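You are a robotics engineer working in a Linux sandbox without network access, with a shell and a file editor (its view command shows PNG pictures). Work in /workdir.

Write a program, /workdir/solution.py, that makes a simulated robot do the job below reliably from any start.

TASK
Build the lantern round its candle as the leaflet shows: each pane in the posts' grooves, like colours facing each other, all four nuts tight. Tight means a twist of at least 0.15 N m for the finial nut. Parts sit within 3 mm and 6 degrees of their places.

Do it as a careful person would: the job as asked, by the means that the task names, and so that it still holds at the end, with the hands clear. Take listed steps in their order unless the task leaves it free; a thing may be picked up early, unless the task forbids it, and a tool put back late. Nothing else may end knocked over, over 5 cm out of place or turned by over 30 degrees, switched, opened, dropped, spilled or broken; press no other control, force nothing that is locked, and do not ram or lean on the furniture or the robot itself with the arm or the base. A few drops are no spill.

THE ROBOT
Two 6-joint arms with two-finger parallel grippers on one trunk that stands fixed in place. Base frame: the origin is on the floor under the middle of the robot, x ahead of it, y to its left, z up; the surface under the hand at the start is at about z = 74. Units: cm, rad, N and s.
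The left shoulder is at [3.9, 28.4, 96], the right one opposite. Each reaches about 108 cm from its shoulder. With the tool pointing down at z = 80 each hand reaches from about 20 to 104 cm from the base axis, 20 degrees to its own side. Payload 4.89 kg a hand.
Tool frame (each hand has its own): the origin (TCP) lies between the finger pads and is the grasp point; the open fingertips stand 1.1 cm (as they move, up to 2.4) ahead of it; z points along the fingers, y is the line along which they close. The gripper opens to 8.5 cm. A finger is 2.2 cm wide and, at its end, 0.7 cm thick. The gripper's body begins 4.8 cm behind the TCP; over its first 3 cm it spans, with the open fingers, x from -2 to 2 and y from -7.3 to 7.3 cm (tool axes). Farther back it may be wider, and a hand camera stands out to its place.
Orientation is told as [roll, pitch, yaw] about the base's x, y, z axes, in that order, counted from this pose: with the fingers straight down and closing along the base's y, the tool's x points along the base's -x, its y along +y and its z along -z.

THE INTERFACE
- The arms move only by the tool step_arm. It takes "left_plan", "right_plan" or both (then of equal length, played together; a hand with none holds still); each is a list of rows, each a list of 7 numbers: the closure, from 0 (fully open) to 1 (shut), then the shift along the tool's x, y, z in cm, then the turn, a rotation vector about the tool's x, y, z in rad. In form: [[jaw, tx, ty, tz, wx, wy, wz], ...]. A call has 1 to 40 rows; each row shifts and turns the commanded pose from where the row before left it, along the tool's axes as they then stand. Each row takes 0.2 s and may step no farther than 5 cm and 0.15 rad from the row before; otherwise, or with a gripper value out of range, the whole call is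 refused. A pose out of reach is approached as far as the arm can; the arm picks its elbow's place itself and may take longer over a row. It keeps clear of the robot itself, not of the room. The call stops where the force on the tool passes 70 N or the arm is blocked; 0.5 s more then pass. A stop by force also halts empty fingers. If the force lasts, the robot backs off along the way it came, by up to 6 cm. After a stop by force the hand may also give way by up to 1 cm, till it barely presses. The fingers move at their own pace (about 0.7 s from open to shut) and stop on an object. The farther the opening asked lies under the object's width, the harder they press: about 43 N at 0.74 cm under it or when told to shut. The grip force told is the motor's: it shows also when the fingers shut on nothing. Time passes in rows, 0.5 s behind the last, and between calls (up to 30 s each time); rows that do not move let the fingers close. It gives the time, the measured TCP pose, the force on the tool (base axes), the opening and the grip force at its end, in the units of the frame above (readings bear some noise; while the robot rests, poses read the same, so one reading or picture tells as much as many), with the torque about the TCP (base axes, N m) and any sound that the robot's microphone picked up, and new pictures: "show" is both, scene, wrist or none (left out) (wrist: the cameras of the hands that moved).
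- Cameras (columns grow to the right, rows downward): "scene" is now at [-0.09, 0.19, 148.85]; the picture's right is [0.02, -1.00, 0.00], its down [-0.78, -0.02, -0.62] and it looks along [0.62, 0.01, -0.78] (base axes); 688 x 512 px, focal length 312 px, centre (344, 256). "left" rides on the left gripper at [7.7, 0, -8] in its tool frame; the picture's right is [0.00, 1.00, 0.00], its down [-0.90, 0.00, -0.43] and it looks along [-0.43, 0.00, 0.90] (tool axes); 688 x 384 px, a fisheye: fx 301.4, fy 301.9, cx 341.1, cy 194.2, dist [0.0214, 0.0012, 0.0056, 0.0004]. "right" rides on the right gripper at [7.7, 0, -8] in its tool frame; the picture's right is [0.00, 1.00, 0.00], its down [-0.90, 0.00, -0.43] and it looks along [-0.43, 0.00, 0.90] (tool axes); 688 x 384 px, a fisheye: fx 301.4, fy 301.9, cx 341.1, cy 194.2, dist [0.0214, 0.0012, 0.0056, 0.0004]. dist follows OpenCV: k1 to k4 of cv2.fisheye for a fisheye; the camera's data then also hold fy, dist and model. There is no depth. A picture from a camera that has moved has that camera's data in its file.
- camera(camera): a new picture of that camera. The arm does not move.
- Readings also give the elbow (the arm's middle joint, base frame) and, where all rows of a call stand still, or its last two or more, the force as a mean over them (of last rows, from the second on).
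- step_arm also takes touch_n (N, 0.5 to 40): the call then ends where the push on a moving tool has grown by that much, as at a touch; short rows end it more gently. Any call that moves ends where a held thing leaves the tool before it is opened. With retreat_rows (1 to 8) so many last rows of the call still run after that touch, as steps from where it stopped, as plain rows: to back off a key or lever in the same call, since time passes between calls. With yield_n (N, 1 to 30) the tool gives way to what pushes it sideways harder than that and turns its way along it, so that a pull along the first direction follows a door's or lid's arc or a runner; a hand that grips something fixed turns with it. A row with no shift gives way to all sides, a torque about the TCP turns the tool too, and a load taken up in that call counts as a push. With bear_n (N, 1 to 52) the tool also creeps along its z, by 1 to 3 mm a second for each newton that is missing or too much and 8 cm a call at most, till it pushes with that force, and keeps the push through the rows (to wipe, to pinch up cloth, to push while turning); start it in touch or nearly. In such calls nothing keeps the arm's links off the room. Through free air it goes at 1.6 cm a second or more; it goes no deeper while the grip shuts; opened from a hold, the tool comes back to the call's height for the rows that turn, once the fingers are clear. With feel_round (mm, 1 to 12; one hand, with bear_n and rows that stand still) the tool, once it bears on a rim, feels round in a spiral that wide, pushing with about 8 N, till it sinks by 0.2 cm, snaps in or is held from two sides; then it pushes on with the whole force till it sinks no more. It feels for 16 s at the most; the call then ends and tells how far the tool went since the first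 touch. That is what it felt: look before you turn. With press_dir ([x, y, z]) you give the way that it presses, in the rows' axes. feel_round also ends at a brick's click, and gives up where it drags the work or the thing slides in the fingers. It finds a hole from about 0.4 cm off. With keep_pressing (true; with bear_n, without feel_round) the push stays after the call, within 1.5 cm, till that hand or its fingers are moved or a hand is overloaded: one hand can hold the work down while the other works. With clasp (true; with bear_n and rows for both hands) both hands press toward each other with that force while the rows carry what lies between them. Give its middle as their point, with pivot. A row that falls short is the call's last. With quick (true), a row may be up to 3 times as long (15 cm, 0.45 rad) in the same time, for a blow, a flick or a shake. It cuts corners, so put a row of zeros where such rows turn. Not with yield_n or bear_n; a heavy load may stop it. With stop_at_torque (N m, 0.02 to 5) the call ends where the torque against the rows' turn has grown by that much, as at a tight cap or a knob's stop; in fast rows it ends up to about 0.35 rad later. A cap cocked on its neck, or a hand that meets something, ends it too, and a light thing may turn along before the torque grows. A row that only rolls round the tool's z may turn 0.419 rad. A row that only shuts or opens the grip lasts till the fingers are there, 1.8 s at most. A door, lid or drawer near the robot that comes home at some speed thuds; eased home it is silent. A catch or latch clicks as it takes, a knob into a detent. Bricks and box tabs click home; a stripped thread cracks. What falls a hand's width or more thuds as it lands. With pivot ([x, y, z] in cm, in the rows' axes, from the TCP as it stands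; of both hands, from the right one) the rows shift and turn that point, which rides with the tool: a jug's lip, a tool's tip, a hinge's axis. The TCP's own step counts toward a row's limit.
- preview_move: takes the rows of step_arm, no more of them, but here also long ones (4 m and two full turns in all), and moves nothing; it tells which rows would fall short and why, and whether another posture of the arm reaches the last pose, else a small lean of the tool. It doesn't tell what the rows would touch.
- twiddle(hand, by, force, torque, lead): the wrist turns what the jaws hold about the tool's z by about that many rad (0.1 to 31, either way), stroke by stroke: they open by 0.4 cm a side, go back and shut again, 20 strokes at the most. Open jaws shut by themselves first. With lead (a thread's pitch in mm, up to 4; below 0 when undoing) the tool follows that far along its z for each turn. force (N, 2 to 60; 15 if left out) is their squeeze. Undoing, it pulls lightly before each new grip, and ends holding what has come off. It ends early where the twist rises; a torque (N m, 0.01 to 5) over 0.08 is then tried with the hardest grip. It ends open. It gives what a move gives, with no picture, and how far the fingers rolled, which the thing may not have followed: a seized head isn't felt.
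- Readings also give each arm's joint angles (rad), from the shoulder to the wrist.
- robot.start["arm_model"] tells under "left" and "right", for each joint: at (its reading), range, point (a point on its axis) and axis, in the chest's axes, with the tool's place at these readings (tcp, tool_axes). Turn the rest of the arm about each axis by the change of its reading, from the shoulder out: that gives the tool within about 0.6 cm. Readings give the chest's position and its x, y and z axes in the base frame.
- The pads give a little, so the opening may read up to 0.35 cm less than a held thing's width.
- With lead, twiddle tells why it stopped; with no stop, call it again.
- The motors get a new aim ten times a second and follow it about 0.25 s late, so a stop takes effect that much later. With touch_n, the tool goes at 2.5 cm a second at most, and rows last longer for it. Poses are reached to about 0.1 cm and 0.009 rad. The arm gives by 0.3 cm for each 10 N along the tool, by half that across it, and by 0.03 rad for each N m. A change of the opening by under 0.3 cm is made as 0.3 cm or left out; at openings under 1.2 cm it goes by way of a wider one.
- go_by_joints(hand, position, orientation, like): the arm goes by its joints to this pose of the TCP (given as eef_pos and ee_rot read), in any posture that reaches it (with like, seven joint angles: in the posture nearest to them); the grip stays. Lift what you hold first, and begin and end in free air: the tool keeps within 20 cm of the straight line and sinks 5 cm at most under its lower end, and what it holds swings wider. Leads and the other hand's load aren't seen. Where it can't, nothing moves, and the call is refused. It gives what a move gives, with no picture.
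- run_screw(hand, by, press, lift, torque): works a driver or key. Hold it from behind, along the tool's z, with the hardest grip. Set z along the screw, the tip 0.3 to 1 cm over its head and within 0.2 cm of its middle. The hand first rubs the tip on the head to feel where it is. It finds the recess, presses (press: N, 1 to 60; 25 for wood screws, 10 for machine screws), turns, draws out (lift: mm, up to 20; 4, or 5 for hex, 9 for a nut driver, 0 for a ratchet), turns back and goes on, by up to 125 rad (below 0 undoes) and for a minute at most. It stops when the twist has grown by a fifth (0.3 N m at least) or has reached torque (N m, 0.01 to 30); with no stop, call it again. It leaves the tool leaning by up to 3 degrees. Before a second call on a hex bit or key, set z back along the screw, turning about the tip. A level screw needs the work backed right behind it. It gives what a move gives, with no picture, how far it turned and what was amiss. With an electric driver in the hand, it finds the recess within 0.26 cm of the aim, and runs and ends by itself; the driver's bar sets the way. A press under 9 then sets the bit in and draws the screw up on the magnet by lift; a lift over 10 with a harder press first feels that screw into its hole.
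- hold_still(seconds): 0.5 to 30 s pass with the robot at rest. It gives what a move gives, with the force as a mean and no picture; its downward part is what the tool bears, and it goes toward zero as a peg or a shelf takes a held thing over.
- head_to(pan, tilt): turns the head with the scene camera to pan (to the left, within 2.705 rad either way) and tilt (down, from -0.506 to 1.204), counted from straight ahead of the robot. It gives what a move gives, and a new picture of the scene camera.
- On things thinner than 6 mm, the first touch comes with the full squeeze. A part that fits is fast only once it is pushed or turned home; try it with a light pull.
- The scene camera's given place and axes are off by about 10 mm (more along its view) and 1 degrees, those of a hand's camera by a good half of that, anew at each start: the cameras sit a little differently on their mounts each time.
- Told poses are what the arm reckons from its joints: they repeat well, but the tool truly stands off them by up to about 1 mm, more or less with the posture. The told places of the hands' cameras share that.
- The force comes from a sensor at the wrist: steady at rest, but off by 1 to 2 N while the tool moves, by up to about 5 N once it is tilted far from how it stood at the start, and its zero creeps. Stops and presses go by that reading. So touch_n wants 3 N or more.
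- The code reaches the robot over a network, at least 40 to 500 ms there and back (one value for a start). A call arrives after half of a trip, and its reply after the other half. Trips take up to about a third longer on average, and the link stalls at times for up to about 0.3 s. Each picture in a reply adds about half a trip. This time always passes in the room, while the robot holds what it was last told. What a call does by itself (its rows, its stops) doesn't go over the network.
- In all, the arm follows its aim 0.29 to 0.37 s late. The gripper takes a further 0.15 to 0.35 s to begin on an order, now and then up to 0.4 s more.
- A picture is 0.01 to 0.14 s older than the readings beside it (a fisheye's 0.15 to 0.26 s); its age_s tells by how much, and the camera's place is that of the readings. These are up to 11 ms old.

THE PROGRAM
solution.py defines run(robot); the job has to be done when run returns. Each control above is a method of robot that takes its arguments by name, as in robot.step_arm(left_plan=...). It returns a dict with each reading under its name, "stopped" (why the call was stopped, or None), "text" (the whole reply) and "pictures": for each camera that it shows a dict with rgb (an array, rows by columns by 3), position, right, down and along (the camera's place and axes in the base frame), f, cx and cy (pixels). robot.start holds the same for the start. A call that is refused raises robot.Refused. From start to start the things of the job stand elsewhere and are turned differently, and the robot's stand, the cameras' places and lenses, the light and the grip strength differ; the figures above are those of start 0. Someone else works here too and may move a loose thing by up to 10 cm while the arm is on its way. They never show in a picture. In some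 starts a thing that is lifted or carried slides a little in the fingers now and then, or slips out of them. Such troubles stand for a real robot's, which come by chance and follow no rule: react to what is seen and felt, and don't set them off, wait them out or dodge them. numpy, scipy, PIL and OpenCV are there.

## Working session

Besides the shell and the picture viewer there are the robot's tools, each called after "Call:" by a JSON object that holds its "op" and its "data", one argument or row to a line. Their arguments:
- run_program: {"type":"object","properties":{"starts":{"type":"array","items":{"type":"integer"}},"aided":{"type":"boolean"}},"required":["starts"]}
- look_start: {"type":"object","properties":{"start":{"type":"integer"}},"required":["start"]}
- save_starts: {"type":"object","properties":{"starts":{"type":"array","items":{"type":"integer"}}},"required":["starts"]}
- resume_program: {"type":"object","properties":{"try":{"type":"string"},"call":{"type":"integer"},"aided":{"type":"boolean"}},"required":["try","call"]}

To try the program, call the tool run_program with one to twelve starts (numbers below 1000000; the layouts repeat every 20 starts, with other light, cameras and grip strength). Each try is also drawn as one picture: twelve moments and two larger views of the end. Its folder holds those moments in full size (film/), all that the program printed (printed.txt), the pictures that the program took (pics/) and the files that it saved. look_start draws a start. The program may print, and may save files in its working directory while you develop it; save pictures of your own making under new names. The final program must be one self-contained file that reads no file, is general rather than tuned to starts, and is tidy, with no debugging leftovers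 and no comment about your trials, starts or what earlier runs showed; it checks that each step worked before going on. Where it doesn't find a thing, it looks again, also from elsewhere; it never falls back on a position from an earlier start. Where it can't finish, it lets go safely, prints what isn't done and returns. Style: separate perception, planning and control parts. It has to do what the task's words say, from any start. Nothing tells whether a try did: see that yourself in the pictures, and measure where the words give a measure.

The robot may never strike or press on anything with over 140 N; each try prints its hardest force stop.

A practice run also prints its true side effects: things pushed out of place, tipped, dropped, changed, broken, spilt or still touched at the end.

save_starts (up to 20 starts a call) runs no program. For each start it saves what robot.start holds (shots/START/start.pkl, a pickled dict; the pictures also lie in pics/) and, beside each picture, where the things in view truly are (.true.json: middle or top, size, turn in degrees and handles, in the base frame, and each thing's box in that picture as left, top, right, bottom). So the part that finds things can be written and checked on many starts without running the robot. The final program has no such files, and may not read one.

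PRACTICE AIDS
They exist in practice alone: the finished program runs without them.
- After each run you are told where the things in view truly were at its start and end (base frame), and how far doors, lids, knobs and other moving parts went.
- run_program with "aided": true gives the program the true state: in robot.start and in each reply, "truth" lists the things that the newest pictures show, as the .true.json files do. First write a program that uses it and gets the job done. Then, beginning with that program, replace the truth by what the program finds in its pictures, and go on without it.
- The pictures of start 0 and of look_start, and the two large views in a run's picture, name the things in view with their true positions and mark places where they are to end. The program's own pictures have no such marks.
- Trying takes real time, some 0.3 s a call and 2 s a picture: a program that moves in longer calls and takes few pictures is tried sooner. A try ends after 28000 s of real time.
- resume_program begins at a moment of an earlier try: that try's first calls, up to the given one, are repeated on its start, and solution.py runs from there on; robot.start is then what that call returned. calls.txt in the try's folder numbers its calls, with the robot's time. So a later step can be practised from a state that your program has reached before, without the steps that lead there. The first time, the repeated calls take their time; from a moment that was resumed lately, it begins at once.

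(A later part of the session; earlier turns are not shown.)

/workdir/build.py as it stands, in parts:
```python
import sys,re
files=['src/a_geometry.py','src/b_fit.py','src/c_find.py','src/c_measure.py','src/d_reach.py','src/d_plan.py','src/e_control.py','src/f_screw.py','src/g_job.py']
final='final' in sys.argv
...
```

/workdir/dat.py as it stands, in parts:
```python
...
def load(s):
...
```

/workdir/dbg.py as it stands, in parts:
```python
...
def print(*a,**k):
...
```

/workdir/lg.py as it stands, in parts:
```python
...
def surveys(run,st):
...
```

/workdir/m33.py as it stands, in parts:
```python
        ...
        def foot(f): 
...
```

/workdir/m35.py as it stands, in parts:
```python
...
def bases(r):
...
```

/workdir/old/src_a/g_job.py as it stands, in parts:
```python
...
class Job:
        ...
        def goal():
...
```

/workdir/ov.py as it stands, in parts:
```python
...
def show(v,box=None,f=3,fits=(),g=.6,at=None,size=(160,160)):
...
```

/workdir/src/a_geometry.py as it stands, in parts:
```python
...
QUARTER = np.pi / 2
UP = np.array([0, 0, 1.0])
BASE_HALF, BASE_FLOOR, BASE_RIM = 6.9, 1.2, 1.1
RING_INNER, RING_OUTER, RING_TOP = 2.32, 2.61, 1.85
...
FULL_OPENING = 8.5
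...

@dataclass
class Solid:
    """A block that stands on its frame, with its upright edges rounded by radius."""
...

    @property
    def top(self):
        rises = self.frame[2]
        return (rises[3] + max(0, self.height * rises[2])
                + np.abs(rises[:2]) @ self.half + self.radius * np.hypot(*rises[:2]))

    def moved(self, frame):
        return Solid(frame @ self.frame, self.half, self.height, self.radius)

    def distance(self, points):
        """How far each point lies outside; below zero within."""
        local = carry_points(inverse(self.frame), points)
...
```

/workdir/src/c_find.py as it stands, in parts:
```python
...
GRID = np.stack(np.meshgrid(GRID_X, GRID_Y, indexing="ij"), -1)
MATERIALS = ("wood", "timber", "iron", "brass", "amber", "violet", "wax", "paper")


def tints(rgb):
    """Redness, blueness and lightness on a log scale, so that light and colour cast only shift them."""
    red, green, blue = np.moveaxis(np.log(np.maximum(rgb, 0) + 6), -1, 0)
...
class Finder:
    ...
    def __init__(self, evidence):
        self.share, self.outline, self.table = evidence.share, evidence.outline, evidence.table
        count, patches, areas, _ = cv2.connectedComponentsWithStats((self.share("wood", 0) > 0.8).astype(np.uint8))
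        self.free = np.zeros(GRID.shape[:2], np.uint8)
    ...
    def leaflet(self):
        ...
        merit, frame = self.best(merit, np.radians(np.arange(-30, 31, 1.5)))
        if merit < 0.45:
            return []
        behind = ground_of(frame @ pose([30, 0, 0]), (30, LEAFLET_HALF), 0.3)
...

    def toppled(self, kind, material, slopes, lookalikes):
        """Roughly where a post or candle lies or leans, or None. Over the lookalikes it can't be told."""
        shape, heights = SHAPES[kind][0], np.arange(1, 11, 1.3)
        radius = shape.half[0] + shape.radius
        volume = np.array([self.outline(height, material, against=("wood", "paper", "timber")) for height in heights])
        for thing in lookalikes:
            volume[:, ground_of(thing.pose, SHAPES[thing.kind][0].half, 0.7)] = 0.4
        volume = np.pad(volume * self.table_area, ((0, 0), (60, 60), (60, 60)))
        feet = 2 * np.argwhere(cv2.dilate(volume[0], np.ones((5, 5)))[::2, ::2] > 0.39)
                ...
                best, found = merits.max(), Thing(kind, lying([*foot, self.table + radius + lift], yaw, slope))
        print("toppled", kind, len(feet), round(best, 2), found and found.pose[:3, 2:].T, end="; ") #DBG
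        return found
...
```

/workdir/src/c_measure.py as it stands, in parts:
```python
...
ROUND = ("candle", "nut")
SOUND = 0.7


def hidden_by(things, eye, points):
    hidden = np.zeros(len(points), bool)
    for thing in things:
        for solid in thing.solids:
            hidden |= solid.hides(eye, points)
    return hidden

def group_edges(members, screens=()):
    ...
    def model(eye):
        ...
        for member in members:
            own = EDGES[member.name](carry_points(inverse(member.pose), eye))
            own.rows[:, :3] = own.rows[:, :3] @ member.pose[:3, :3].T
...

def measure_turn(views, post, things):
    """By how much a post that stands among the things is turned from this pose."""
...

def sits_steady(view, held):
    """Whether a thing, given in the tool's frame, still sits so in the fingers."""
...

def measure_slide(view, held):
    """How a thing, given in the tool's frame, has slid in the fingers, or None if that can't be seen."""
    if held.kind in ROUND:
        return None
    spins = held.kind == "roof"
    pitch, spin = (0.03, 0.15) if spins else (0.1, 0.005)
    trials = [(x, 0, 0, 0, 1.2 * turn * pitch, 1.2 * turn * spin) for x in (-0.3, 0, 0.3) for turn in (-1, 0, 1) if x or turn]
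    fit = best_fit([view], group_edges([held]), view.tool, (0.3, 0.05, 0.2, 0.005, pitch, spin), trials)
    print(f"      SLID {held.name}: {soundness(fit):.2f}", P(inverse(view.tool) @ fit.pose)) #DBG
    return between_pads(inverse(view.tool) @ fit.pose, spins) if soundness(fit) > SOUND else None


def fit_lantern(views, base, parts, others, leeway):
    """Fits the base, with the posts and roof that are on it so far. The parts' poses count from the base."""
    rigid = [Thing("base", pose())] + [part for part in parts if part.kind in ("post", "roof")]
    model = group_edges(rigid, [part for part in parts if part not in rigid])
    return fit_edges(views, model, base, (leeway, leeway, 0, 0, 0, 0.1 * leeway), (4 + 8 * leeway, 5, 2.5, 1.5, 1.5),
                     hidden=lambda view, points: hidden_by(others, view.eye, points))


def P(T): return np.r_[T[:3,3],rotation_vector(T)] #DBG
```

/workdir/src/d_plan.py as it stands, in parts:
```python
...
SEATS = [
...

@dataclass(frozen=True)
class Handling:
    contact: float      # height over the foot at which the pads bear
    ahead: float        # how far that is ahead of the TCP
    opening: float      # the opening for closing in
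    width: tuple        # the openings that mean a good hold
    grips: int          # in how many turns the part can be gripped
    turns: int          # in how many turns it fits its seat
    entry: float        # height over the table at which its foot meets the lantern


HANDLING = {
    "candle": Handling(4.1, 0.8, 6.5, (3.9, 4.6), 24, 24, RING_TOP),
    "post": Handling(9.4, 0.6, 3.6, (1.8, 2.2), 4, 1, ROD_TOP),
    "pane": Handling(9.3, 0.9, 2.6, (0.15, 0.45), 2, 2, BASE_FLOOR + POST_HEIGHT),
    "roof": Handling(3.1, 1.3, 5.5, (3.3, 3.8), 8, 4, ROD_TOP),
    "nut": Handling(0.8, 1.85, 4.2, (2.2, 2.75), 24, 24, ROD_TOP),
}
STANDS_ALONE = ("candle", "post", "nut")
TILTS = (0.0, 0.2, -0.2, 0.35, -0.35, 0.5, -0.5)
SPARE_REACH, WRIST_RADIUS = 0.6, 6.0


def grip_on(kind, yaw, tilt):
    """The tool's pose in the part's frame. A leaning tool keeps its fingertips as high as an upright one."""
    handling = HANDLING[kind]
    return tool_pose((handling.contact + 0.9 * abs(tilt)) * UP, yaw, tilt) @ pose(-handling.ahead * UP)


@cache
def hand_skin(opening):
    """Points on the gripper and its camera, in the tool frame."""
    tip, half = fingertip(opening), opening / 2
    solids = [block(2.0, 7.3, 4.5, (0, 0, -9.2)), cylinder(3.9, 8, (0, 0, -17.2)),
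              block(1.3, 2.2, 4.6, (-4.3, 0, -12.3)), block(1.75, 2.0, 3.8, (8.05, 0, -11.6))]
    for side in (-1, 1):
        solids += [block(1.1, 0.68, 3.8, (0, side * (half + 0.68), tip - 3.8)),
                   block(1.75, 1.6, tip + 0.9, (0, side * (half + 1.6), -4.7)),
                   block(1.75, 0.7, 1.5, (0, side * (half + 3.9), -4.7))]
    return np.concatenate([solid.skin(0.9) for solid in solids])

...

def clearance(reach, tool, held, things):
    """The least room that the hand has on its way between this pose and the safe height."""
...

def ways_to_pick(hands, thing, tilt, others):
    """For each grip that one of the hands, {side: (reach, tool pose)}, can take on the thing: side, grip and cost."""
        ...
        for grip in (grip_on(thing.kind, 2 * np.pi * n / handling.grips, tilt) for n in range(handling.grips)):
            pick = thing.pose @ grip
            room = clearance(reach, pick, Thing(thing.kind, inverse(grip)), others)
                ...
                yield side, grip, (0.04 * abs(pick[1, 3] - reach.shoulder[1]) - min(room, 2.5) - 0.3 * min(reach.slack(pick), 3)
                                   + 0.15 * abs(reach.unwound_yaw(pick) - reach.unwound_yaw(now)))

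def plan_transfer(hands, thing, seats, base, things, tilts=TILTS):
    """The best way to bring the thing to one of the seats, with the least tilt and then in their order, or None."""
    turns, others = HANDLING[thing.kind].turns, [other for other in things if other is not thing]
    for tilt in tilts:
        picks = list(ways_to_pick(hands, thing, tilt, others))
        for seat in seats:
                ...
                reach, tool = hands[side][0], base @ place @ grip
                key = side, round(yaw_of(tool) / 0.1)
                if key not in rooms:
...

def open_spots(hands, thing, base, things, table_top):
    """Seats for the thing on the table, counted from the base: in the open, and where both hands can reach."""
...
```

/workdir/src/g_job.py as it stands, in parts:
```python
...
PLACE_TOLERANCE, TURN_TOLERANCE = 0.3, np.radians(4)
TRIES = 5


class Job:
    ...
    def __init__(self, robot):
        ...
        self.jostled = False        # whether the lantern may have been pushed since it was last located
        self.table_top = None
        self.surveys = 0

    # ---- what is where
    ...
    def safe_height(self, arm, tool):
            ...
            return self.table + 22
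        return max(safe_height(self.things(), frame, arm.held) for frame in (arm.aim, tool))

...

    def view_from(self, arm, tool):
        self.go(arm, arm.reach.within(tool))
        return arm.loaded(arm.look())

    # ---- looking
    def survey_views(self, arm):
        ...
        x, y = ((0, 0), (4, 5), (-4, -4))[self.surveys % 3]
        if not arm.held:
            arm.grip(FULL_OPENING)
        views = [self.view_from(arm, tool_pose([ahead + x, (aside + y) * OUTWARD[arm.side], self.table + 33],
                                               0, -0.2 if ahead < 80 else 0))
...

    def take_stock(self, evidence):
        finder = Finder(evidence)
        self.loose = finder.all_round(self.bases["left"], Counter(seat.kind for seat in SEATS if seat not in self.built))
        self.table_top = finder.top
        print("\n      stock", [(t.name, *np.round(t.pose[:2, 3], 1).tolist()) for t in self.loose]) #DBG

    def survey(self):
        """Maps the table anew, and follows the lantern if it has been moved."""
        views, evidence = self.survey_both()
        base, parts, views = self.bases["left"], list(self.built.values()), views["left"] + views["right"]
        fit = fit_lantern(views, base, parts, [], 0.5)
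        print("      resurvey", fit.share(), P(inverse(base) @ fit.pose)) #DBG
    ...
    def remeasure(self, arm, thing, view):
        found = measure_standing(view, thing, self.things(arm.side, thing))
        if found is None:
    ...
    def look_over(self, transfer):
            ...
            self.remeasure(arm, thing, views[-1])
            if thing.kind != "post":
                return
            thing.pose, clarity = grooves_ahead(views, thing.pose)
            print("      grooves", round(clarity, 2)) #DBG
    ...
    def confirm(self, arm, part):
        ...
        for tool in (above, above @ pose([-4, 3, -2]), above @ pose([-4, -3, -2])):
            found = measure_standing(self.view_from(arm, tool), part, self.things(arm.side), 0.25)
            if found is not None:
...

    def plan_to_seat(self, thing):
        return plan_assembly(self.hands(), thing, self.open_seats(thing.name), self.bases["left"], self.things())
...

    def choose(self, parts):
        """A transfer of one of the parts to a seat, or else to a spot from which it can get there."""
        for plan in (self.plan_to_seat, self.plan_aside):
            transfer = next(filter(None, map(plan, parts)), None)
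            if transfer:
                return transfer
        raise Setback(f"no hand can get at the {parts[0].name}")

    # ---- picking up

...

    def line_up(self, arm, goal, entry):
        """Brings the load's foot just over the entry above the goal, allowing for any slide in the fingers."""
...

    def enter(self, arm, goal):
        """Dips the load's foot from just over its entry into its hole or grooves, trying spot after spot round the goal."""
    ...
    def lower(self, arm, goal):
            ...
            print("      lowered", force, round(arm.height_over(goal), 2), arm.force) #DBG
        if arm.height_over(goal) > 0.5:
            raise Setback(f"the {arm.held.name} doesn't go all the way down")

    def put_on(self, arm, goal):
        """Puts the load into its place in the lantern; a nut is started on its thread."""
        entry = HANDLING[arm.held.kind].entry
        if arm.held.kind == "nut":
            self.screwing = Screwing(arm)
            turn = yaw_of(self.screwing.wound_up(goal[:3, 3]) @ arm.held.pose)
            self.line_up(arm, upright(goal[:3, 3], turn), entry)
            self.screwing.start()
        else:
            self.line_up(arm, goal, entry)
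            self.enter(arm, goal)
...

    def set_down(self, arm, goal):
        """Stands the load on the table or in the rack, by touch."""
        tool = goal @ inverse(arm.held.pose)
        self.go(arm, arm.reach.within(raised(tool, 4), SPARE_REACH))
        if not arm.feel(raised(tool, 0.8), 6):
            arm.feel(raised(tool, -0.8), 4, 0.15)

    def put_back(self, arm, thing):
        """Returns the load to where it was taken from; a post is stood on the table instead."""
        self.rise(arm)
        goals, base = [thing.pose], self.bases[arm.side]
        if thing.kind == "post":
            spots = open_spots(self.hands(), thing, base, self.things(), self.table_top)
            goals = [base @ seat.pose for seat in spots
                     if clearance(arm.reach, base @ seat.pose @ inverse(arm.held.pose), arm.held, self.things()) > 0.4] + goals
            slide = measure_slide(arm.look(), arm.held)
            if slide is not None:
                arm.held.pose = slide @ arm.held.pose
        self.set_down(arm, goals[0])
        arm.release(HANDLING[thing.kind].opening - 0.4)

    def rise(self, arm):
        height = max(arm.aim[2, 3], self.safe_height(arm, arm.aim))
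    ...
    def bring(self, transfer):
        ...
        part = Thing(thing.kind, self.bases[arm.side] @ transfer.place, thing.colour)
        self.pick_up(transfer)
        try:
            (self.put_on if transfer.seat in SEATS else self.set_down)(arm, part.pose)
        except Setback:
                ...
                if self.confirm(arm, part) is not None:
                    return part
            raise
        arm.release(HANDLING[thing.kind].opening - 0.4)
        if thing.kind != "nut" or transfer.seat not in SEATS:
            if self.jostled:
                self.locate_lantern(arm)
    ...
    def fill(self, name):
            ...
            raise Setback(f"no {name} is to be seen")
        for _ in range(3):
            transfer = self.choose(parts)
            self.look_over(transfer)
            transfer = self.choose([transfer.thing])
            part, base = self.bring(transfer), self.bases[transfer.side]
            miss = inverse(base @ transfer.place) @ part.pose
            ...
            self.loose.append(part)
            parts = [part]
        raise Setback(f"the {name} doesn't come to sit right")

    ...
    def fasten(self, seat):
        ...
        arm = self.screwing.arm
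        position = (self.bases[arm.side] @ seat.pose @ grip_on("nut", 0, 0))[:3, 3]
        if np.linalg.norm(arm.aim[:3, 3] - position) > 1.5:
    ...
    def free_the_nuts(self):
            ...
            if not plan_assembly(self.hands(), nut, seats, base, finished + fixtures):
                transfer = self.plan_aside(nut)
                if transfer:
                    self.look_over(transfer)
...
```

```bash
cd /workdir; python3 - <<'E'
import re
p='src/c_measure.py'; s=open(p).read()
s=s.replace('''def hidden_by(things, eye, points):''','''def edges_of(thing):
    return toppled_candle_edges if thing.kind == "candle" and thing.toppled else EDGES[thing.name]


def hidden_by(things, eye, points):''')
s=s.replace("own = EDGES[member.name](carry","own = edges_of(member)(carry")
s=s.replace('''def measure_turn(views''','''def measure_toppled(views, thing, others):
    """Where a toppled thing lies, or None. It takes views from several sides to tell its height and slope."""
    spread, trials = (0.05, 0.5, 0.5, 0.08, 0.01, 0), [(0, y, z, 0, 0, 0) for y, z, _ in corners(0.35)]
    if len(views) > 1:
        spread = (0.7, 0.6, 0.6, 0.1, 0.1, 0 if thing.kind in ROUND else 0.2)
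        trials += [(1.2, 0, 0, 0, 0, 0), (-1.2, 0, 0, 0, 0, 0), (1.2, 0, 0, 0, -0.15, 0), (0, 0, 0, 0, 0, 0.6), (0, 0, 0, 0, 0, -0.6)]
    fit = best_fit(views, edges_of(thing), thing.pose, spread, trials, others)
    print(f"      toppled {thing.name}: {soundness(fit):.2f}", P(inverse(thing.pose) @ fit.pose)) #DBG
    return fit.pose if soundness(fit) > FAIR else None


def wick_ahead(views, frame):
    """A toppled candle's frame, turned end for end if the wick shows at its foot."""
    def wick(frame):
        stub = np.outer(CANDLE_HEIGHT + np.linspace(0.3, 0.8, 6), UP)
        across = stub + np.linspace(-0.6, 0.6, 25)[:, None, None] * [0, 1, 0]
        lights = [tints(view.colours(view.project(carry_points(frame, across))))[..., 2]
                  for view in views if view.sees(carry_points(frame, stub)).all()]
        return sum((np.abs(2 * light[6:-6] - light[:-12] - light[12:]) - np.abs(light[:-12] - light[12:])).mean(1).max()
                   for light in lights) / max(len(lights), 1)

    turned = frame @ pose(CANDLE_HEIGHT * UP, rotation([np.pi, 0, 0]))
    print("      wick", round(wick(frame), 3), round(wick(turned), 3)) #DBG
    return max(frame, turned, key=wick)


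def measure_turn(views''')
s=s.replace("SOUND = 0.7\n","SOUND, FAIR = 0.7, 0.55\n")
open(p,'w').write(s)
E
cat > m46.py <<'E'
from lg import *
from c_measure import *
from m35 import bases
import time
ims=[]
for r,k,kind,truth in (((21,12),1,'post',(64.9,30,57)),((21,16),1,'post',(43.6,35.8,0)),((21,19),3,'post',(52.5,15,94)),((21,2),1,'candle',(58.9,13.8,68)),((21,2),2,'candle',(58.9,13.8,68)),((21,2),3,'candle',(58.9,13.8,68)),((20,11),1,'post',None)):
    vs=surveys(*r)[k]; B=bases(r)['left']
    ev=Evidence(vs,B[2,3]); F=Finder(ev)
    things=F.all_round(B,Counter(post=1,candle=1,nut=4,roof=int(r[0]==21)))+[Thing('base',B)]
    like=[t for t in things if t.kind in (('base','roof','post') if kind=='post' else ('candle',))]
    f=F.toppled(kind,'iron' if kind=='post' else 'wax',(0,.14,.28,.5,.75,1.0) if kind=='post' else (0,),like)
    print()
    t=time.time()
    p=measure_toppled(vs,f,things)
    if p is None: print('none'); continue
    if kind=='candle': p=wick_ahead(vs,p)
    print('==>',r,truth,carry_points(p,UP*SHAPES[kind][0].height/2),p[:3,2],p[2,1],round(time.time()-t,1))
    c=carry_points(p,UP*SHAPES[kind][0].height/2)
    near=sorted([v for v in vs if v.sees(c[None])[0]],key=lambda v:np.linalg.norm(v.eye-c))[:2]
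    ims+=[show(v,at=c,size=(110,110),f=3,g=.8,fits=[(edges_of(f),p)]) for v in near]
grid(ims,4)
E
python3 m46.py | grep -v "^posts\|^roof\|^board\|^rack"| cut -c1-200 | sed 's/.*toppled \(post\|candle\) [0-9]/toppled /'
```

```text
toppled 317 0.95 [
 [60.5   32.5   74.934]]; 
      toppled post: 0.88 [ 0.124  0.299 -0.425  0.05  -0.003  0.02 ]
==> (21, 12) (64.9, 30, 57) [64.9   29.986 74.823] [ 0.84  -0.543  0.002] 0.019651930465205983 3.1
toppled 295 0.95 [[ 0.1
 [43.    30.5   75.07 ]]; 
      toppled post: 0.90 [ 0.069 -0.68  -0.145 -0.107 -0.004 -0.075]
==> (21, 16) (43.6, 35.8, 0) [43.648 35.785 74.999] [-0.002  1.    -0.   ] -0.07495653392158237 2.7
toppled 482 0.98 [[ 0.995  0.1
 [47.    14.5   74.99 ]]; 
      toppled post: 0.88 [ 0.111  0.192 -0.024  0.033 -0.001 -0.014]
==> (21, 19) (52.5, 15, 94) [52.442 15.083 74.885] [0.997 0.072 0.001] -0.014169980211710892 3.2
toppled 27 0.83 [[-0.914  0.40
 [61.5   13.    77.667]]; 
      toppled candle: 0.89 [ 1.538  0.218 -0.102 -0.033  0.004  0.   ]
      wick -0.003 0.104
==> (21, 2) (58.9, 13.8, 68) [58.98  13.785 76.118] [ 0.926 -0.377  0.004] -6.434343417376828e-05 2.4
toppled 28 0.85 [[-0.914  0.40
 [61.5   12.5   77.667]]; 
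      toppled candle: 0.91 [ 1.435 -0.201  0.115 -0.026  0.033 -0.   ]
      wick 0.019 0.152
==> (21, 2) (58.9, 13.8, 68) [58.96  13.772 76.142] [ 0.923 -0.382  0.033] -0.0004347924001778218 2.4
toppled 58 0.8 [[-0.914  0.40
 [61.5   13.    77.667]]; 
      toppled candle: 0.92 [ 1.49   0.269 -0.087 -0.017  0.024 -0.001]
      wick 0.013 0.155
==> (21, 2) (58.9, 13.8, 68) [58.963 13.785 76.11 ] [ 0.92  -0.391  0.024] 0.0010514023049491678 2.5
toppled 120 0.5 [[  0.105   0.995   0.   ]
 [ 73.    -10.5    75.06 ]]; 
      toppled post: 0.48 [ 1.01   0.827  1.122 -0.005 -0.001  0.172]
none
```

View /workdir/v/a.png

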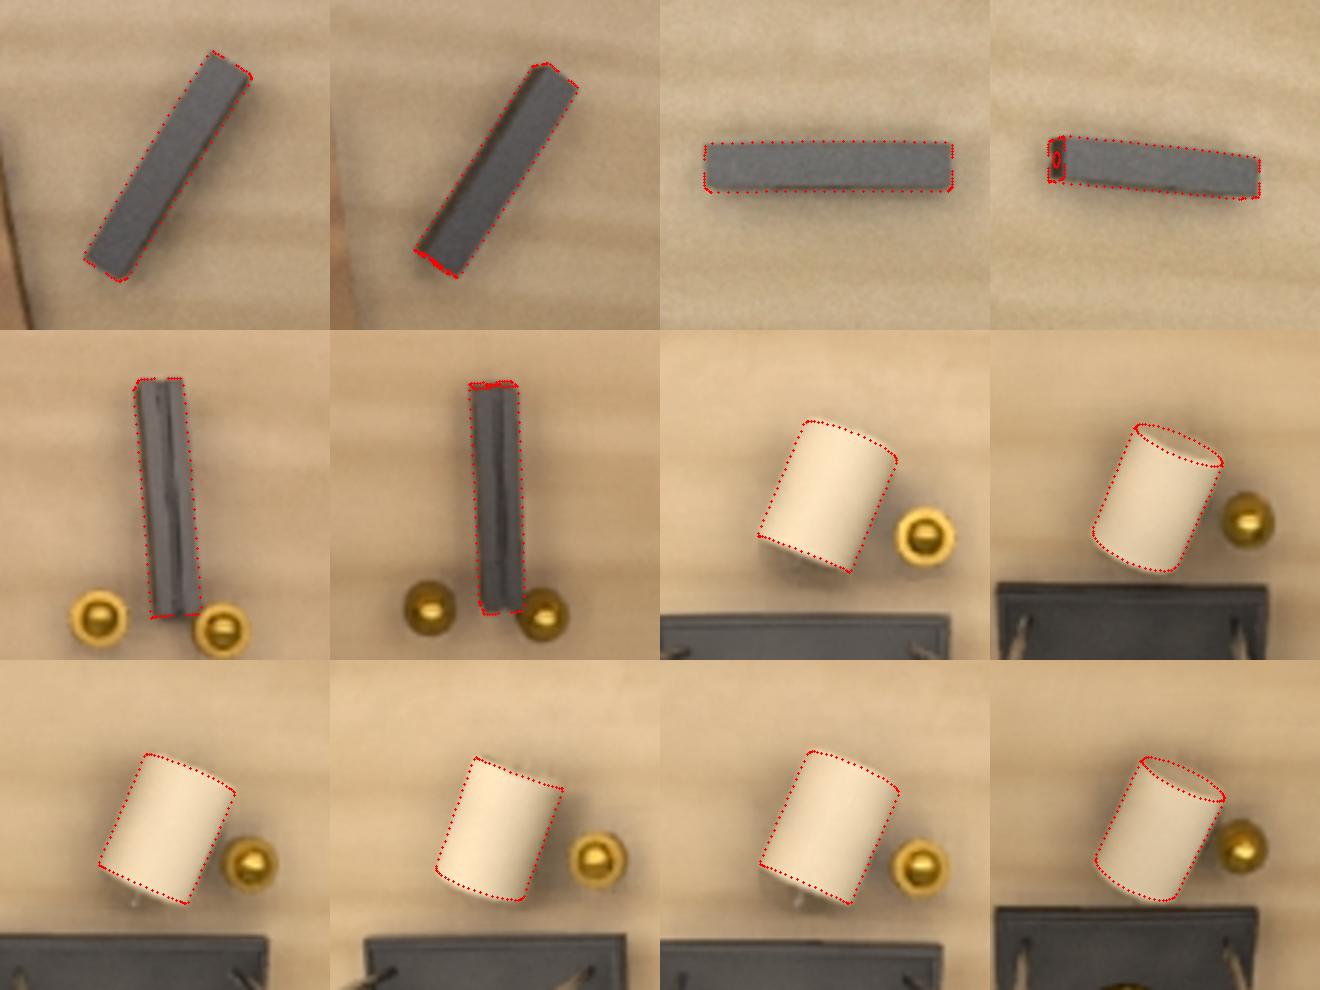

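```bash
cd /workdir; python3 - <<'E'
def sub(p,a,b,n=1):
    s=open(p).read(); assert s.count(a)>=1,(p,a); assert n!=1 or s.count(a)==1,(p,a,s.count(a)); open(p,'w').write(s.replace(a,b))
def between(p,a,b,new):
    s=open(p).read(); i=s.index(a); j=s.index(b,i); open(p,'w').write(s[:i]+new+s[j:])

# geometry
p='src/a_geometry.py'
sub(p,'''    @property
    def toppled(self):
        return lean_of(self.pose) > 0.15
''','''    @property
    def toppled(self):
        return lean_of(self.pose) > 0.15

    def end_for_end(self):
        return Thing(self.kind, self.pose @ pose(SHAPES[self.kind][0].height * UP, rotation([np.pi, 0, 0])))


def table_under(things):
    return next(thing.pose[2, 3] for thing in things if thing.kind == "base")
''')

# find
p='src/c_find.py'
sub(p,'''    def toppled(self, kind, material, slopes, lookalikes):
        """Roughly where a post or candle lies or leans, or None. Over the lookalikes it can't be told."""
        shape, heights = SHAPES[kind][0], np.arange(1, 11, 1.3)
''','''    def toppled(self, kind, things):
        """Roughly where a post or candle lies or leans among the things, or None."""
        (material, lookalikes, slopes), shape, heights = TOPPLES[kind], SHAPES[kind][0], np.arange(1, 11, 1.3)
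''')
sub(p,'''        for thing in lookalikes:
            volume[:, ground_of(thing.pose, SHAPES[thing.kind][0].half, 0.7)] = 0.4
''','''        for thing in things:
            if thing.kind in lookalikes:
                volume[:, ground_of(thing.pose, SHAPES[thing.kind][0].half, 0.7)] = 0.4
''')
sub(p,'''"wax", "paper")
''','''"wax", "paper")

# For the parts that can topple: their material, the kinds that they can't be told from, and the slopes to try.
TOPPLES = {"post": ("iron", ("base", "roof", "post"), (0, 0.14, 0.28, 0.5, 0.75, 1.0)), "candle": ("wax", (), (0,))}
''')
sub(p,"            if merit < 0.45:\n                break","            if merit < 0.5:\n                break")
sub(p,'''        print("toppled", kind, len(feet), round(best, 2), found and found.pose[:3, 2:].T, end="; ") #DBG''','''        print("toppled", kind, len(feet), round(best, 2), found and found.pose[:3, 2:].T.ravel(), end="; ") #DBG''')

# measure
p='src/c_measure.py'
between(p,'def measure_toppled(','def measure_turn(','''def measure_toppled(views, thing, others):
    """Where a toppled thing lies, or None. It takes views from several sides to tell its height and slope."""
    spread, trials = (0.03, 0.5, 0.5, 0.08, 0.005, 0), [(0, y, z, 0, 0, 0) for y, z, _ in corners(0.35)]
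    if len(views) > 1:
        spread = (0.7, 0.6, 0.6, 0.1, 0.1, 0 if thing.kind in ROUND else 0.2)
        trials += [(1.2, 0, 0, 0, 0, 0), (-1.2, 0, 0, 0, 0, 0), (1.2, 0, 0, 0, -0.15, 0),
                   (0, 0, 0, 0, 0, 0.6), (0, 0, 0, 0, 0, -0.6)]
    fit = best_fit(views, edges_of(thing), thing.pose, spread, trials, others)
    print(f"      toppled {thing.name}: {soundness(fit):.2f}", P(inverse(thing.pose) @ fit.pose)) #DBG
    sunk = table_under(others) - SHAPES[thing.kind][0].moved(fit.pose).skin()[:, 2].min()
    return raised(fit.pose, max(sunk, 0)) if soundness(fit) > FAIR else None


def measure(view, thing, others, leeway=0.5):
    return measure_toppled([view], thing, others) if thing.toppled else measure_standing(view, thing, others, leeway)


def wick_shows(views, candle):
    """How plainly a thin line sticks out of the top of a toppled candle."""
    stub = np.outer(CANDLE_HEIGHT + np.linspace(0.3, 0.8, 6), UP)
    across = carry_points(candle.pose, stub + np.linspace(-0.6, 0.6, 25)[:, None, None] * [0, 1, 0])
    total = 0.0
    for view in views:
        if view.sees(across[12]).all():
            light = tints(view.colours(view.project(across)))[..., 2]
            left, middle, right = light[:-12], light[6:-6], light[12:]
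            total += (np.abs(2 * middle - left - right) - np.abs(left - right)).mean(1).max()
    print("      wick", round(total, 2), end="") #DBG
    return total


def find_toppled(finder, kind, things, fell_at):
    """The toppled post or candle, or None. A post looks the same at both ends: its foot lies nearer to where it fell."""
    thing = finder.toppled(kind, things)
    found = None if thing is None else measure_toppled(finder.views, thing, things)
    if found is None:
        return None
    ways = Thing(kind, found), Thing(kind, found).end_for_end()
    return max(ways, key=lambda way: wick_shows(finder.views, way) if kind == "candle" else -gap(way.pose, fell_at))


''')
between(p,'def sits_steady(','def fit_lantern(','''def measure_slide(view, held):
    """How a thing, given in the tool's frame, has slid in the fingers, or None if that can't be made out."""
    model, drops = group_edges([held]), np.outer(np.arange(0.6, 4.3, 0.6), -view.tool[2, :3])
    if held.kind == "nut":                          # its outline tells a shift across the view, and little else
        fit = fit_edges([view], model, view.tool, (0.3, 0.05, 0, 0, 0, 0), (8, 4, 2, 1.5))
        print(f"      held {held.name}: {soundness(fit):.2f}", P(inverse(view.tool) @ fit.pose)[:2]) #DBG
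        return pose() if abs(carry_points(inverse(view.tool), fit.pose[:3, 3])[0]) < 0.17 else None
    if held.kind == "candle":                       # it slides along its axis
        start = view.tool @ held.pose
        fit = best_fit([view], edges_of(held), start, (0.05, 0.05, 0.3, 0, 0, 0),
                       [(*drop @ held.pose[:3, :3], 0, 0, 0) for drop in drops])
        along = (inverse(start) @ fit.pose)[2, 3]
        print(f"      held {held.name}: {soundness(fit):.2f}", P(inverse(start) @ fit.pose)[:3]) #DBG
        return pose(along * (along < -0.2) * held.pose[:3, 2]) if soundness(fit) > FAIR else None
    fit = fit_edges([view], model, view.tool, (0.03, 0.05, 0.03, 0.005, 0.003, 0.005), (3, 2, 1.5))
    print(f"      held {held.name}: {soundness(fit):.2f}", P(inverse(view.tool) @ fit.pose)) #DBG
    if soundness(fit) > 0.8:
        return pose()
    spins = held.kind == "roof"
    pitch, spin = (0.03, 0.15) if spins else (0.1, 0.005)
    trials = [(x, 0, 0, 0, 1.2 * turn * pitch, 1.2 * turn * spin) for x in (-0.3, 0, 0.3) for turn in (-1, 0, 1) if x or turn]
    fit = best_fit([view], model, view.tool, (0.3, 0.05, 0.3, 0.005, pitch, spin), trials + [(*drop, 0, 0, 0) for drop in drops])
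    print(f"      SLID {held.name}: {soundness(fit):.2f}", P(inverse(view.tool) @ fit.pose)) #DBG
    return between_pads(inverse(view.tool) @ fit.pose, spins) if soundness(fit) > SOUND else None


''')
sub('src/c_find.py','''        self.share, self.outline, self.table = evidence.share, evidence.outline, evidence.table
''','''        self.views, self.share, self.outline, self.table = evidence.views, evidence.share, evidence.outline, evidence.table
''')

# plan
p='src/d_plan.py'
between(p,'@dataclass(frozen=True)','@cache','''@dataclass(frozen=True)
class Handling:
    contacts: tuple     # heights over the foot at which the pads may bear, the best first
    ahead: float        # how far that is ahead of the TCP
    opening: float      # the opening for closing in
    width: tuple        # the openings that mean a good hold
    grips: int          # in how many turns the part can be gripped
    turns: int          # in how many turns it fits its seat
    entry: float        # height over the table at which its foot meets the lantern


HANDLING = {
    "candle": Handling((2.7, 4.1), 0.8, 6.5, (3.9, 4.6), 24, 24, RING_TOP),
    "post": Handling((7.9, 9.4), 0.6, 3.6, (1.8, 2.2), 4, 1, ROD_TOP),
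    "pane": Handling((9.3,), 0.9, 2.6, (0.15, 0.45), 2, 2, BASE_FLOOR + POST_HEIGHT),
    "roof": Handling((3.1,), 1.3, 5.5, (3.3, 3.8), 8, 4, ROD_TOP),
    "nut": Handling((0.8,), 1.85, 4.2, (2.2, 2.75), 24, 24, ROD_TOP),
}
SIDE_GRIPS = {"candle": ((3.3, 2.5), 1.0), "post": ((7.5, 5.5, 9.5), 2.7)}      # contacts and ahead, when toppled
STANDS_ALONE = ("candle", "post", "nut")
TILTS, SLANTS = (0.0, 0.2, -0.2, 0.35, -0.35, 0.5, -0.5), (QUARTER / 2, 0.5, 0.2, QUARTER, 1.15, 2.0)
SPARE_REACH, WRIST_RADIUS, TRUNK_ROOM, MOST_LEAN = 0.6, 6.0, 30.0, 0.9


def grip_on(contact, ahead, yaw=0.0, tilt=0.0):
    """The tool's pose in the part's frame."""
    return tool_pose(contact * UP, yaw, tilt) @ pose(-ahead * UP)


def grips_on(thing, tilts):
    """The grips to try on a thing, in groups from the best on. A tilted tool is held higher, to spare its fingertips."""
    handling = HANDLING[thing.kind]
    yaws = 2 * np.pi * np.arange(handling.grips) / handling.grips
    if thing.toppled:
        contacts, ahead = SIDE_GRIPS[thing.kind]
        return [[grip_on(contact, ahead, yaw, side * slant) for yaw in yaws for side in (1, -1)]
                for slant in SLANTS for contact in contacts]
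    return [[grip_on(contact + 0.9 * abs(tilt), handling.ahead, yaw, tilt) for yaw in yaws]
            for tilt in tilts for contact in handling.contacts]


''')
between(p,'def clearance(','@dataclass\nclass Transfer','''def feasible(reach, tool, kind, table):
    """Whether the arm can take this pose, with the pads about level and the hand off the table."""
    return (-tool[2, 2] > np.cos(MOST_LEAN) and abs(tool[2, 1]) < 0.3
            and reach.slack(tool) >= SPARE_REACH and reach.can_turn(tool)
            and np.hypot(*reach.posture(tool)[1][:2]) > TRUNK_ROOM
            and carry_points(tool, hand_skin(HANDLING[kind].width[0]))[:, 2].min() > table + 0.15)


def clearance(reach, tool, held, things):
    """The least room that the hand has on its way between this pose and the safe height."""
    if not feasible(reach, tool, held.kind, table_under(things)):
        return -np.inf
    solids = [solid for thing in things if thing.kind == "leaflet" or gap(thing.pose, tool) < 30 for solid in thing.solids]
    least, top = 3.0, safe_height(things, tool, held)
    for z in np.linspace(tool[2, 3], top, 2 + int(max(top - tool[2, 3], 0) / 2.5)):
        frame = reach.within(at_height(tool, z), SPARE_REACH)
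        points = hand_skin(HANDLING[held.kind].opening)
        if gap(frame, tool) > 0.01:
            if held.kind not in ROUND:
                return -np.inf
            points = np.concatenate([points, load_skin(held)])
        points, wrist = carry_points(frame, points), np.array(reach.posture(frame)[1:3])
        for solid in solids:
            least = min(least, solid.distance(points).min(), solid.distance(wrist).min() - WRIST_RADIUS)
        if least < 0:
            break
    return least


''')
between(p,'def ways_to_pick(','            pick = thing.pose @ grip','''def ways_to_pick(hands, thing, grips, others):
    """For each of the grips that one of the hands, {side: (reach, tool pose)}, can take on the thing: side, grip and cost."""
    for side, (reach, now) in hands.items():
        for grip in grips:
''')
sub(p,"+ 0.15 * abs(reach.unwound_yaw(pick) - reach.unwound_yaw(now)))","+ 0.15 * abs(reach.unwound_yaw(pick) - reach.unwound_yaw(now)) + 3 * abs(pick[2, 1]))")
sub(p,'''    """The best way to bring the thing to one of the seats, with the least tilt and then in their order, or None."""''','''    """The best way to bring the thing to one of the seats, by the best grip and then in their order, or None."""''')
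sub(p,'''    for tilt in tilts:
        picks = list(ways_to_pick(hands, thing, tilt, others))''','''    for grips in grips_on(thing, tilts):
        picks = list(ways_to_pick(hands, thing, grips, others))''')
sub(p,"key = side, round(yaw_of(tool) / 0.1)","key = side, *np.round(tool[:3, 1:3].ravel(), 1)")
s=open(p).read(); i=s.index('def open_spots(')
open(p,'w').write(s[:i]+'''def open_spots(hands, thing, base, things, table_top, standing=True):
    """Seats for the thing on the table, counted from the base: in the open, and where both hands can reach."""
    shape, spots = SHAPES[thing.kind][0], np.insert(table_top[::37], 2, base[2, 3], axis=1)
    room = np.min([solid.distance(spots + 0.1 * UP) for other in things if other is not thing for solid in other.solids], 0)
    room = np.minimum(room, np.linalg.norm(spots - base[:3, 3], axis=1) - 14) - (not standing) * shape.height / 2
    merit = np.minimum(room, 9) - 0.1 * np.linalg.norm(spots - thing.pose[:3, 3], axis=1)
    handy = [n for n in np.argsort(-merit) if room[n] > 4 and spots[n, 0] < base[0, 3]
             and all(reach.slack(tool_pose(spots[n] + 25 * UP)) > 3 for reach, _ in hands.values())]
    if standing:
        places = [upright(spots[n], turn * QUARTER) for n in handy[:60:20] for turn in range(1 if thing.kind in ROUND else 4)]
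    else:
        places = [lying(spots[n] + (shape.half[0] + shape.radius) * UP, turn * QUARTER) @ pose(-shape.height / 2 * UP)
                  for n in handy[:60:20] for turn in (1, 3, 0, 2)]
    return [Thing(thing.kind, inverse(base) @ place) for place in places]


def plan_aside(hands, thing, base, things, table_top):
    """Stands the thing in the open, or None."""
    if thing.kind not in STANDS_ALONE:
        return None
    return plan_transfer(hands, thing, open_spots(hands, thing, base, things, table_top), base, things)


def plan_laying(hands, thing, base, things, table_top):
    """Lays a toppled thing down in the open, in such a way that it can be stood up from there, or None."""
    others = [other for other in things if other is not thing]
    for seat in open_spots(hands, thing, base, things, table_top, standing=False):
        transfer = plan_transfer(hands, thing, [seat], base, things)
        if transfer and plan_aside(hands, Thing(thing.kind, base @ transfer.place), base, others, table_top):
            return transfer
    return None


def plan_room(hands, thing, base, things, table_top):
    """Moves a nut away that stands close to the thing, or None."""
    def distance(nut):
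        return min(solid.distance(nut.pose[:3, 3]) for solid in thing.solids)

    nuts = sorted((other for other in things if other.kind == "nut" and other is not thing), key=distance)
    return next(filter(None, (plan_aside(hands, nut, base, things, table_top) for nut in nuts if distance(nut) < 6)), None)


def plan_next(hands, parts, seats, base, things, table_top):
    """A transfer that gets one of the parts nearer to one of the seats, or None. Toppled parts go first."""
    def plan_to_seat(hands, thing, base, things, _):
        return plan_assembly(hands, thing, seats, base, things)

    toppled, standing = ([part for part in parts if part.toppled == down] for down in (True, False))
    order = (plan_aside, toppled), (plan_laying, toppled), (plan_to_seat, standing), (plan_aside, standing), (plan_room, parts)
    return next(filter(None, (plan(hands, thing, base, things, table_top) for plan, group in order for thing in group)), None)
''')

# job
p='src/g_job.py'
sub(p,'''        self.table_top = None
''','''        self.table_top = None
        self.let_go_at = pose()     # where a hand last parted with something
''')
sub(p,"        return max(safe_height(self.things(), frame, arm.held) for frame in (arm.aim, tool))","        return max(safe_height(self.things(), frame, arm.held) for frame in (arm.aim, tool)) + bool(arm.held) * SLIDE_ROOM")
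sub(p,"TRIES = 5\n","SLIDE_ROOM, HOVER = 2.5, 4.0\nTRIES = 5\n")
between(p,'    def take_stock(','    def survey(self)','''    def take_stock(self, evidence):
        finder, wanted = Finder(evidence), Counter(seat.kind for seat in SEATS if seat not in self.built)
        self.loose, self.table_top = finder.all_round(self.bases["left"], wanted), finder.top
        for kind in wanted - Counter(thing.kind for thing in self.loose):
            toppled = find_toppled(finder, kind, self.things(), self.let_go_at) if kind in TOPPLES else None
            if toppled:
                self.loose.append(toppled)
        print("\\n      stock", [(t.name, *np.round(t.pose[:2, 3], 1).tolist()) for t in self.loose]) #DBG

''')
sub(p,"found = measure_standing(view, thing, self.things(arm.side, thing))","found = measure(view, thing, self.things(arm.side, thing))")
sub(p,'''            if thing.kind != "post":
                return
''','''            if thing.kind != "post" or thing.toppled:
                return
''')
sub(p,"found = measure_standing(self.view_from(arm, tool), part,","found = measure(self.view_from(arm, tool), part,")
between(p,'    def plan_to_seat(self','    # ---- picking up','''    def choose(self, parts):
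        transfer = plan_next(self.hands(), parts, self.open_seats(parts[0].name), self.bases["left"], self.things(), self.table_top)
        if transfer is None:
            raise Setback(f"no hand can get at the {parts[0].name}")
        return transfer

''')
between(p,'    def line_up(','    def enter(','''    def mind_slide(self, arm, view):
        """Allows for any slide of the load in the fingers. False if the view doesn't tell how it sits."""
        slide = measure_slide(view, arm.held)
        if slide is not None:
            arm.held.pose = slide @ arm.held.pose
        return slide is not None

    def hover(self, arm, goal):
        """Holds the load a little above the goal. Returns the view from there, or None if it's unclear how the load sits."""
        def tool():
            return raised(goal, HOVER) @ inverse(arm.held.pose)

        for _ in range(4):
            before = tool()
            view = self.view_from(arm, before, SPARE_REACH)
            if not self.mind_slide(arm, view):
                return None
            if corner_shift(before, tool()) < 0.15:
                break
        return view

    def line_up(self, arm, goal):
        """Brings the load's foot just over the place where it meets the lantern on its way to the goal."""
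        mouth = at_height(goal, self.bases[arm.side][2, 3] + HANDLING[arm.held.kind].entry)
        for _ in range(3):
            view = self.hover(arm, mouth)
            if view is None:
                raise Setback(f"the {arm.held.name} has slid in the fingers")
            self.sight_lantern(arm, arm.loaded(view))
            if not arm.feel(raised(mouth, 0.3) @ inverse(arm.held.pose)):
                return arm.centre_load(goal)
            self.jostled = True
        raise Setback(f"something is in the way of the {arm.held.name}")

''')
sub(p,'''    def view_from(self, arm, tool):
        self.go(arm, arm.reach.within(tool))
        return arm.loaded(arm.look())
''','''    def view_from(self, arm, tool, spare=1.5):
        self.go(arm, arm.reach.within(tool, spare))
        return arm.look()
''')
sub(p,'''        if arm.height_over(goal) > 0.5:
            raise''','''        if arm.height_over(goal) > 0.5:
            self.mind_slide(arm, arm.look())
        if arm.height_over(goal) > 0.5:
            raise''')
sub(p,'''        entry = HANDLING[arm.held.kind].entry
''','')
sub(p,"self.line_up(arm, upright(goal[:3, 3], turn), entry)","self.line_up(arm, upright(goal[:3, 3], turn))")
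sub(p,"self.line_up(arm, goal, entry)","self.line_up(arm, goal)")
between(p,'    def set_down(','    def rise(','''    def set_down(self, arm, goal):
        """Puts the load on the table or into the rack, by touch."""
        self.hover(arm, raised(goal, 2))
        tool = goal @ inverse(arm.held.pose)
        if not arm.feel(raised(tool, 0.8), 6):
            arm.feel(raised(tool, -0.8), 4, 0.15)

    def put_back(self, arm, thing):
        """Returns the load to where it was taken from; a post is stood on the table instead."""
        self.rise(arm)
        goals, base = [thing.pose], self.bases[arm.side]
        if thing.kind == "post":
            spots = open_spots(self.hands(), thing, base, self.things(), self.table_top)
            goals = [base @ seat.pose for seat in spots
                     if clearance(arm.reach, base @ seat.pose @ inverse(arm.held.pose), arm.held, self.things()) > 0.4] + goals
        self.set_down(arm, goals[0])
        arm.release(HANDLING[thing.kind].opening - 0.4)

''')
sub(p,'''        self.pick_up(transfer)
        try:
            (self.put_on''','''        try:
            self.pick_up(transfer)
            (self.put_on''')
sub(p,'''                    return part
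            raise
''','''                    return part
            raise
        finally:
            self.let_go_at = arm.aim
''')
between(p,'        for _ in range(3):\n            transfer = self.choose(parts)','            part, base = self.bring','''        for _ in range(7):
            transfer = self.choose(parts)
            self.look_over(transfer)
            if transfer.thing in parts:
                parts = [transfer.thing]
                transfer = self.choose(parts)
''')
sub(p,'''            parts = [part]
''','''            parts = [part] if part.name == name else parts
''')
sub(p,'grip_on("nut", 0, 0))','grip_on(*HANDLING["nut"].contacts, HANDLING["nut"].ahead))')
sub(p,"                transfer = self.plan_aside(nut)\n","                transfer = plan_aside(self.hands(), nut, base, self.things(), self.table_top)\n")
E
grep -n "view_from\|loaded" src/g_job.py; sed -n '/def bring/,/def turn_post/p' src/g_job.py
```

```text
69:    def view_from(self, arm, tool, spare=1.5):
80:        views = [self.view_from(arm, tool_pose([ahead + x, (aside + y) * OUTWARD[arm.side], self.table + 33],
102:            close = [self.view_from(arm, tool_pose(base[:3, 3] + offset, yaw, tilt))
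142:        views = [self.view_from(arm, arm.reach.upright_tool(spot, roll)) for roll in (-2.1, 0, 2.1)]
172:            views.append(self.view_from(arm, tool))
185:            found = measure(self.view_from(arm, tool), part, self.things(arm.side), 0.25)
240:            view = self.view_from(arm, before, SPARE_REACH)
254:            self.sight_lantern(arm, arm.loaded(view))
    def bring(self, transfer):
        """Carries out a transfer. Returns the part as it then stands."""
        arm, thing = self.arms[transfer.side], transfer.thing
        print(f"   t={arm.reading['time_s']} {transfer.side} {thing.name} from", thing.pose[:2, 3], "yaw", round(yaw_of(thing.pose @ transfer.grip), 2), "tilt", round(lean_of(transfer.grip), 2), "to", transfer.place[:3, 3]) #DBG
        if self.jostled:
            self.locate_lantern(arm)
        part = Thing(thing.kind, self.bases[arm.side] @ transfer.place, thing.colour)
        try:
            self.pick_up(transfer)
            (self.put_on if transfer.seat in SEATS else self.set_down)(arm, part.pose)
        except Setback:
            if arm.held:
                print("      putting back") #DBG
                self.put_back(arm, thing)
            elif gap(arm.aim @ inverse(transfer.grip), part.pose) < 1:      # lost right over its place: it may be in
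                arm.release(HANDLING[thing.kind].opening - 0.4)
                if self.confirm(arm, part) is not None:
                    return part
            raise
        finally:
            self.let_go_at = arm.aim
        arm.release(HANDLING[thing.kind].opening - 0.4)
        if thing.kind != "nut" or transfer.seat not in SEATS:
            if self.jostled:
                self.locate_lantern(arm)
                part.pose = self.bases[arm.side] @ transfer.place
            found = self.confirm(arm, part)
            part.pose = part.pose if found is None else found
        return part

    def fill(self, name):
        """Puts one more part of this name into the lantern. Returns its seat."""
        parts = sorted((thing for thing in self.loose if thing.name == name), key=lambda thing: -thing.pose[0, 3])
        if not parts:
            raise Setback(f"no {name} is to be seen")
        for _ in range(7):
            transfer = self.choose(parts)
            self.look_over(transfer)
            if transfer.thing in parts:
                parts = [transfer.thing]
                transfer = self.choose(parts)
            part, base = self.bring(transfer), self.bases[transfer.side]
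            miss = inverse(base @ transfer.place) @ part.pose
            print("      seated", P(miss)[[0, 1, 5]]) #DBG
            if transfer.seat in SEATS and gap(miss, pose()) < PLACE_TOLERANCE and abs(yaw_of(miss)) < TURN_TOLERANCE:
                self.built[transfer.seat] = Thing(part.kind, transfer.place @ miss if name == "roof" else transfer.place, part.colour)
                return transfer.seat
            self.loose.append(part)
            parts = [part] if part.name == name else parts
        raise Setback(f"the {name} doesn't come to sit right")

    def turn_post(self, post, turn):
```

```bash
cd /workdir; cat > ed.py <<'E'
def sub(p,a,b,n=1):
    s=open(p).read(); assert s.count(a)>=1,(p,a); assert n!=1 or s.count(a)==1,(p,a,s.count(a)); open(p,'w').write(s.replace(a,b))
def between(p,a,b,new):
    s=open(p).read(); i=s.index(a); j=s.index(b,i); open(p,'w').write(s[:i]+new+s[j:])
E
python3 - <<'E'
from ed import *
p='src/g_job.py'
sub(p,'''                if self.confirm(arm, part) is not None:
                    return part
''','''                found = self.confirm(arm, part)
                if found is not None:
                    return Thing(part.kind, found, part.colour)
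''')
sub(p,'''        if not arm.held:
            arm.grip(FULL_OPENING)
''','''        arm.grip(FULL_OPENING)
''')
E
cat > m47.py <<'E'
from lg import *
from g_job import *
from m35 import bases
import time
def job(r,k,built):
    class R: start=pickle.load(open(f'shots/{r[1]%20}/start.pkl','rb'))
    j=Job(R); j.bases=bases(r); j.table=j.bases['left'][2,3]; j.built={SEATS[i]:SEATS[i] for i in built}
    j.take_stock(Evidence(surveys(*r)[k],j.table)); return j
def walk(j,name,verbose=True):
    parts=sorted((t for t in j.loose if t.name==name),key=lambda t:-t.pose[0,3])
    for _ in range(7):
        t=time.time(); tr=j.choose(parts); th=tr.thing; b=j.bases['left']; pick=th.pose@tr.grip; pl=b@tr.place
        if verbose: print('   ',tr.side,th.name,'pick',pick[:3,3],'z',pick[:3,2],'->',pl[:3,3],'lying' if lean_of(pl)>.2 else '','toolz',(pl@tr.grip)[:3,2],'SEAT' if tr.seat in SEATS else '',round(time.time()-t,1))
        j.loose.remove(th); j.arms[tr.side].aim=pl@tr.grip
        if tr.seat in SEATS: j.built[tr.seat]=tr.seat; return tr,_
        part=Thing(th.kind,pl,th.colour); j.loose.append(part)
        if part.name==name: parts=[part]
if __name__=='__main__':
  for r,k,kind,built in (((21,12),1,'post',[0,1,2,3]),((21,16),1,'post',[0,1,2,3]),((21,19),3,'post',[0,1,2,3]),((21,2),1,'candle',[])):
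    j=job(r,k,built); walk(j,kind)
E
python3 m47.py | grep -v "^posts\|^roof\|^board\|^rack\|^pane\|^post\|stock" | cut -c1-200
```

```text
    left post pick [68.159 27.835 76.885] z [-0.585  0.395 -0.709] -> [54.75  27.25  73.934]  toolz [ 0.707  0.    -0.707]  0.2
    left post pick [54.75  27.25  82.434] z [ 0.  0. -1.] -> [71.173 -7.765 75.134]  toolz [ 0.  0. -1.] SEAT 0.3

    left post pick [43.495 39.694 77.047] z [ 0.055 -0.707 -0.705] -> [41.5  31.25 74.07]  toolz [ 0.707  0.    -0.707]  0.1
    left post pick [41.5  31.25 82.57] z [ 0.  0. -1.] -> [76.159 -2.743 75.27 ]  toolz [ 0.  0. -1.] SEAT 0.3
    left post pick [85.55 20.7  83.89] z [ 0.  0. -1.] -> [76.167  2.302 75.19 ]  toolz [ 0.  0. -1.] SEAT 0.2
      wick -0.02      wick 0.83Traceback (most recent call last):
  File "/workdir/m47.py", line 20, in <module>
    j=job(r,k,built); walk(j,kind)
                      ~~~~^^^^^^^^
  File "/workdir/m47.py", line 12, in walk
    t=time.time(); tr=j.choose(parts); th=tr.thing; b=j.bases['left']; pick=th.pose@tr.grip; pl=b@tr.place
                      ~~~~~~~~^^^^^^^
  File "/workdir/src/g_job.py", line 197, in choose
    raise Setback(f"no hand can get at the {parts[0].name}")
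e_control.Setback: no hand can get at the candle
```

```bash
cd /workdir; cat > m48.py <<'E'
from m47 import *
j=job((21,2),1,[])
print([(t.name,t.pose[:2,3].round(1)) for t in j.things()])
c=[t for t in j.loose if t.kind=='candle'][0]
nut=min((t for t in j.loose if t.kind=='nut'),key=lambda t:gap(t.pose,c.pose))
reach=j.arms['left'].reach
for th in (nut,c):
  others=[t for t in j.things() if t is not th]
  for oth in (others,[o for o in others if o is not nut]):
    print(th.name,[round(max(clearance(reach,th.pose@g,Thing(th.kind,inverse(g)),oth) for g in gs),2) for gs in grips_on(th,TILTS)])
E
python3 m48.py | tail -5 | sed 's/np.float64//g'
```

```text
[('leaflet', array([90.2, 12.5])), ('board', array([75.5, 29.8])), ('roof', array([49.5, 31.2])), ('rack', array([77.2, -9. ])), ('post', array([79.7, 31.9])), ('post', array([73.4, 33.9])), ('post', array([71.3, 27.6])), ('post', array([77.6, 25.6])), ('violet pane', array([ 78.8, -14.8])), ('violet pane', array([ 77.8, -11. ])), ('amber pane', array([76.6, -7.1])), ('amber pane', array([75.3, -3.4])), ('nut', array([82.8,  4. ])), ('nut', array([82.2, 15.2])), ('nut', array([87.2, -8.5])), ('nut', array([60.5, 18. ])), ('candle', array([56.5, 14.8])), ('base', array([71. , 12.5]))]
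nut [(0.09), (0.08), (0.08), (-0.05), (-0.05), (0.16), (0.16)]
nut [(0.09), (0.08), (0.08), (-0.05), (-0.05), (0.16), (0.16)]
candle [(-0.8), (-0.88), -inf, -inf, -inf, -inf, (-0.77), (-0.77), (-0.55), (-0.85), (-1.04), (-0.85)]
candle [(-0.11), (-0.17), -inf, -inf, -inf, -inf, (1.89), (2.63), (0.01), (-0.02), (1.85), (2.54)]
```

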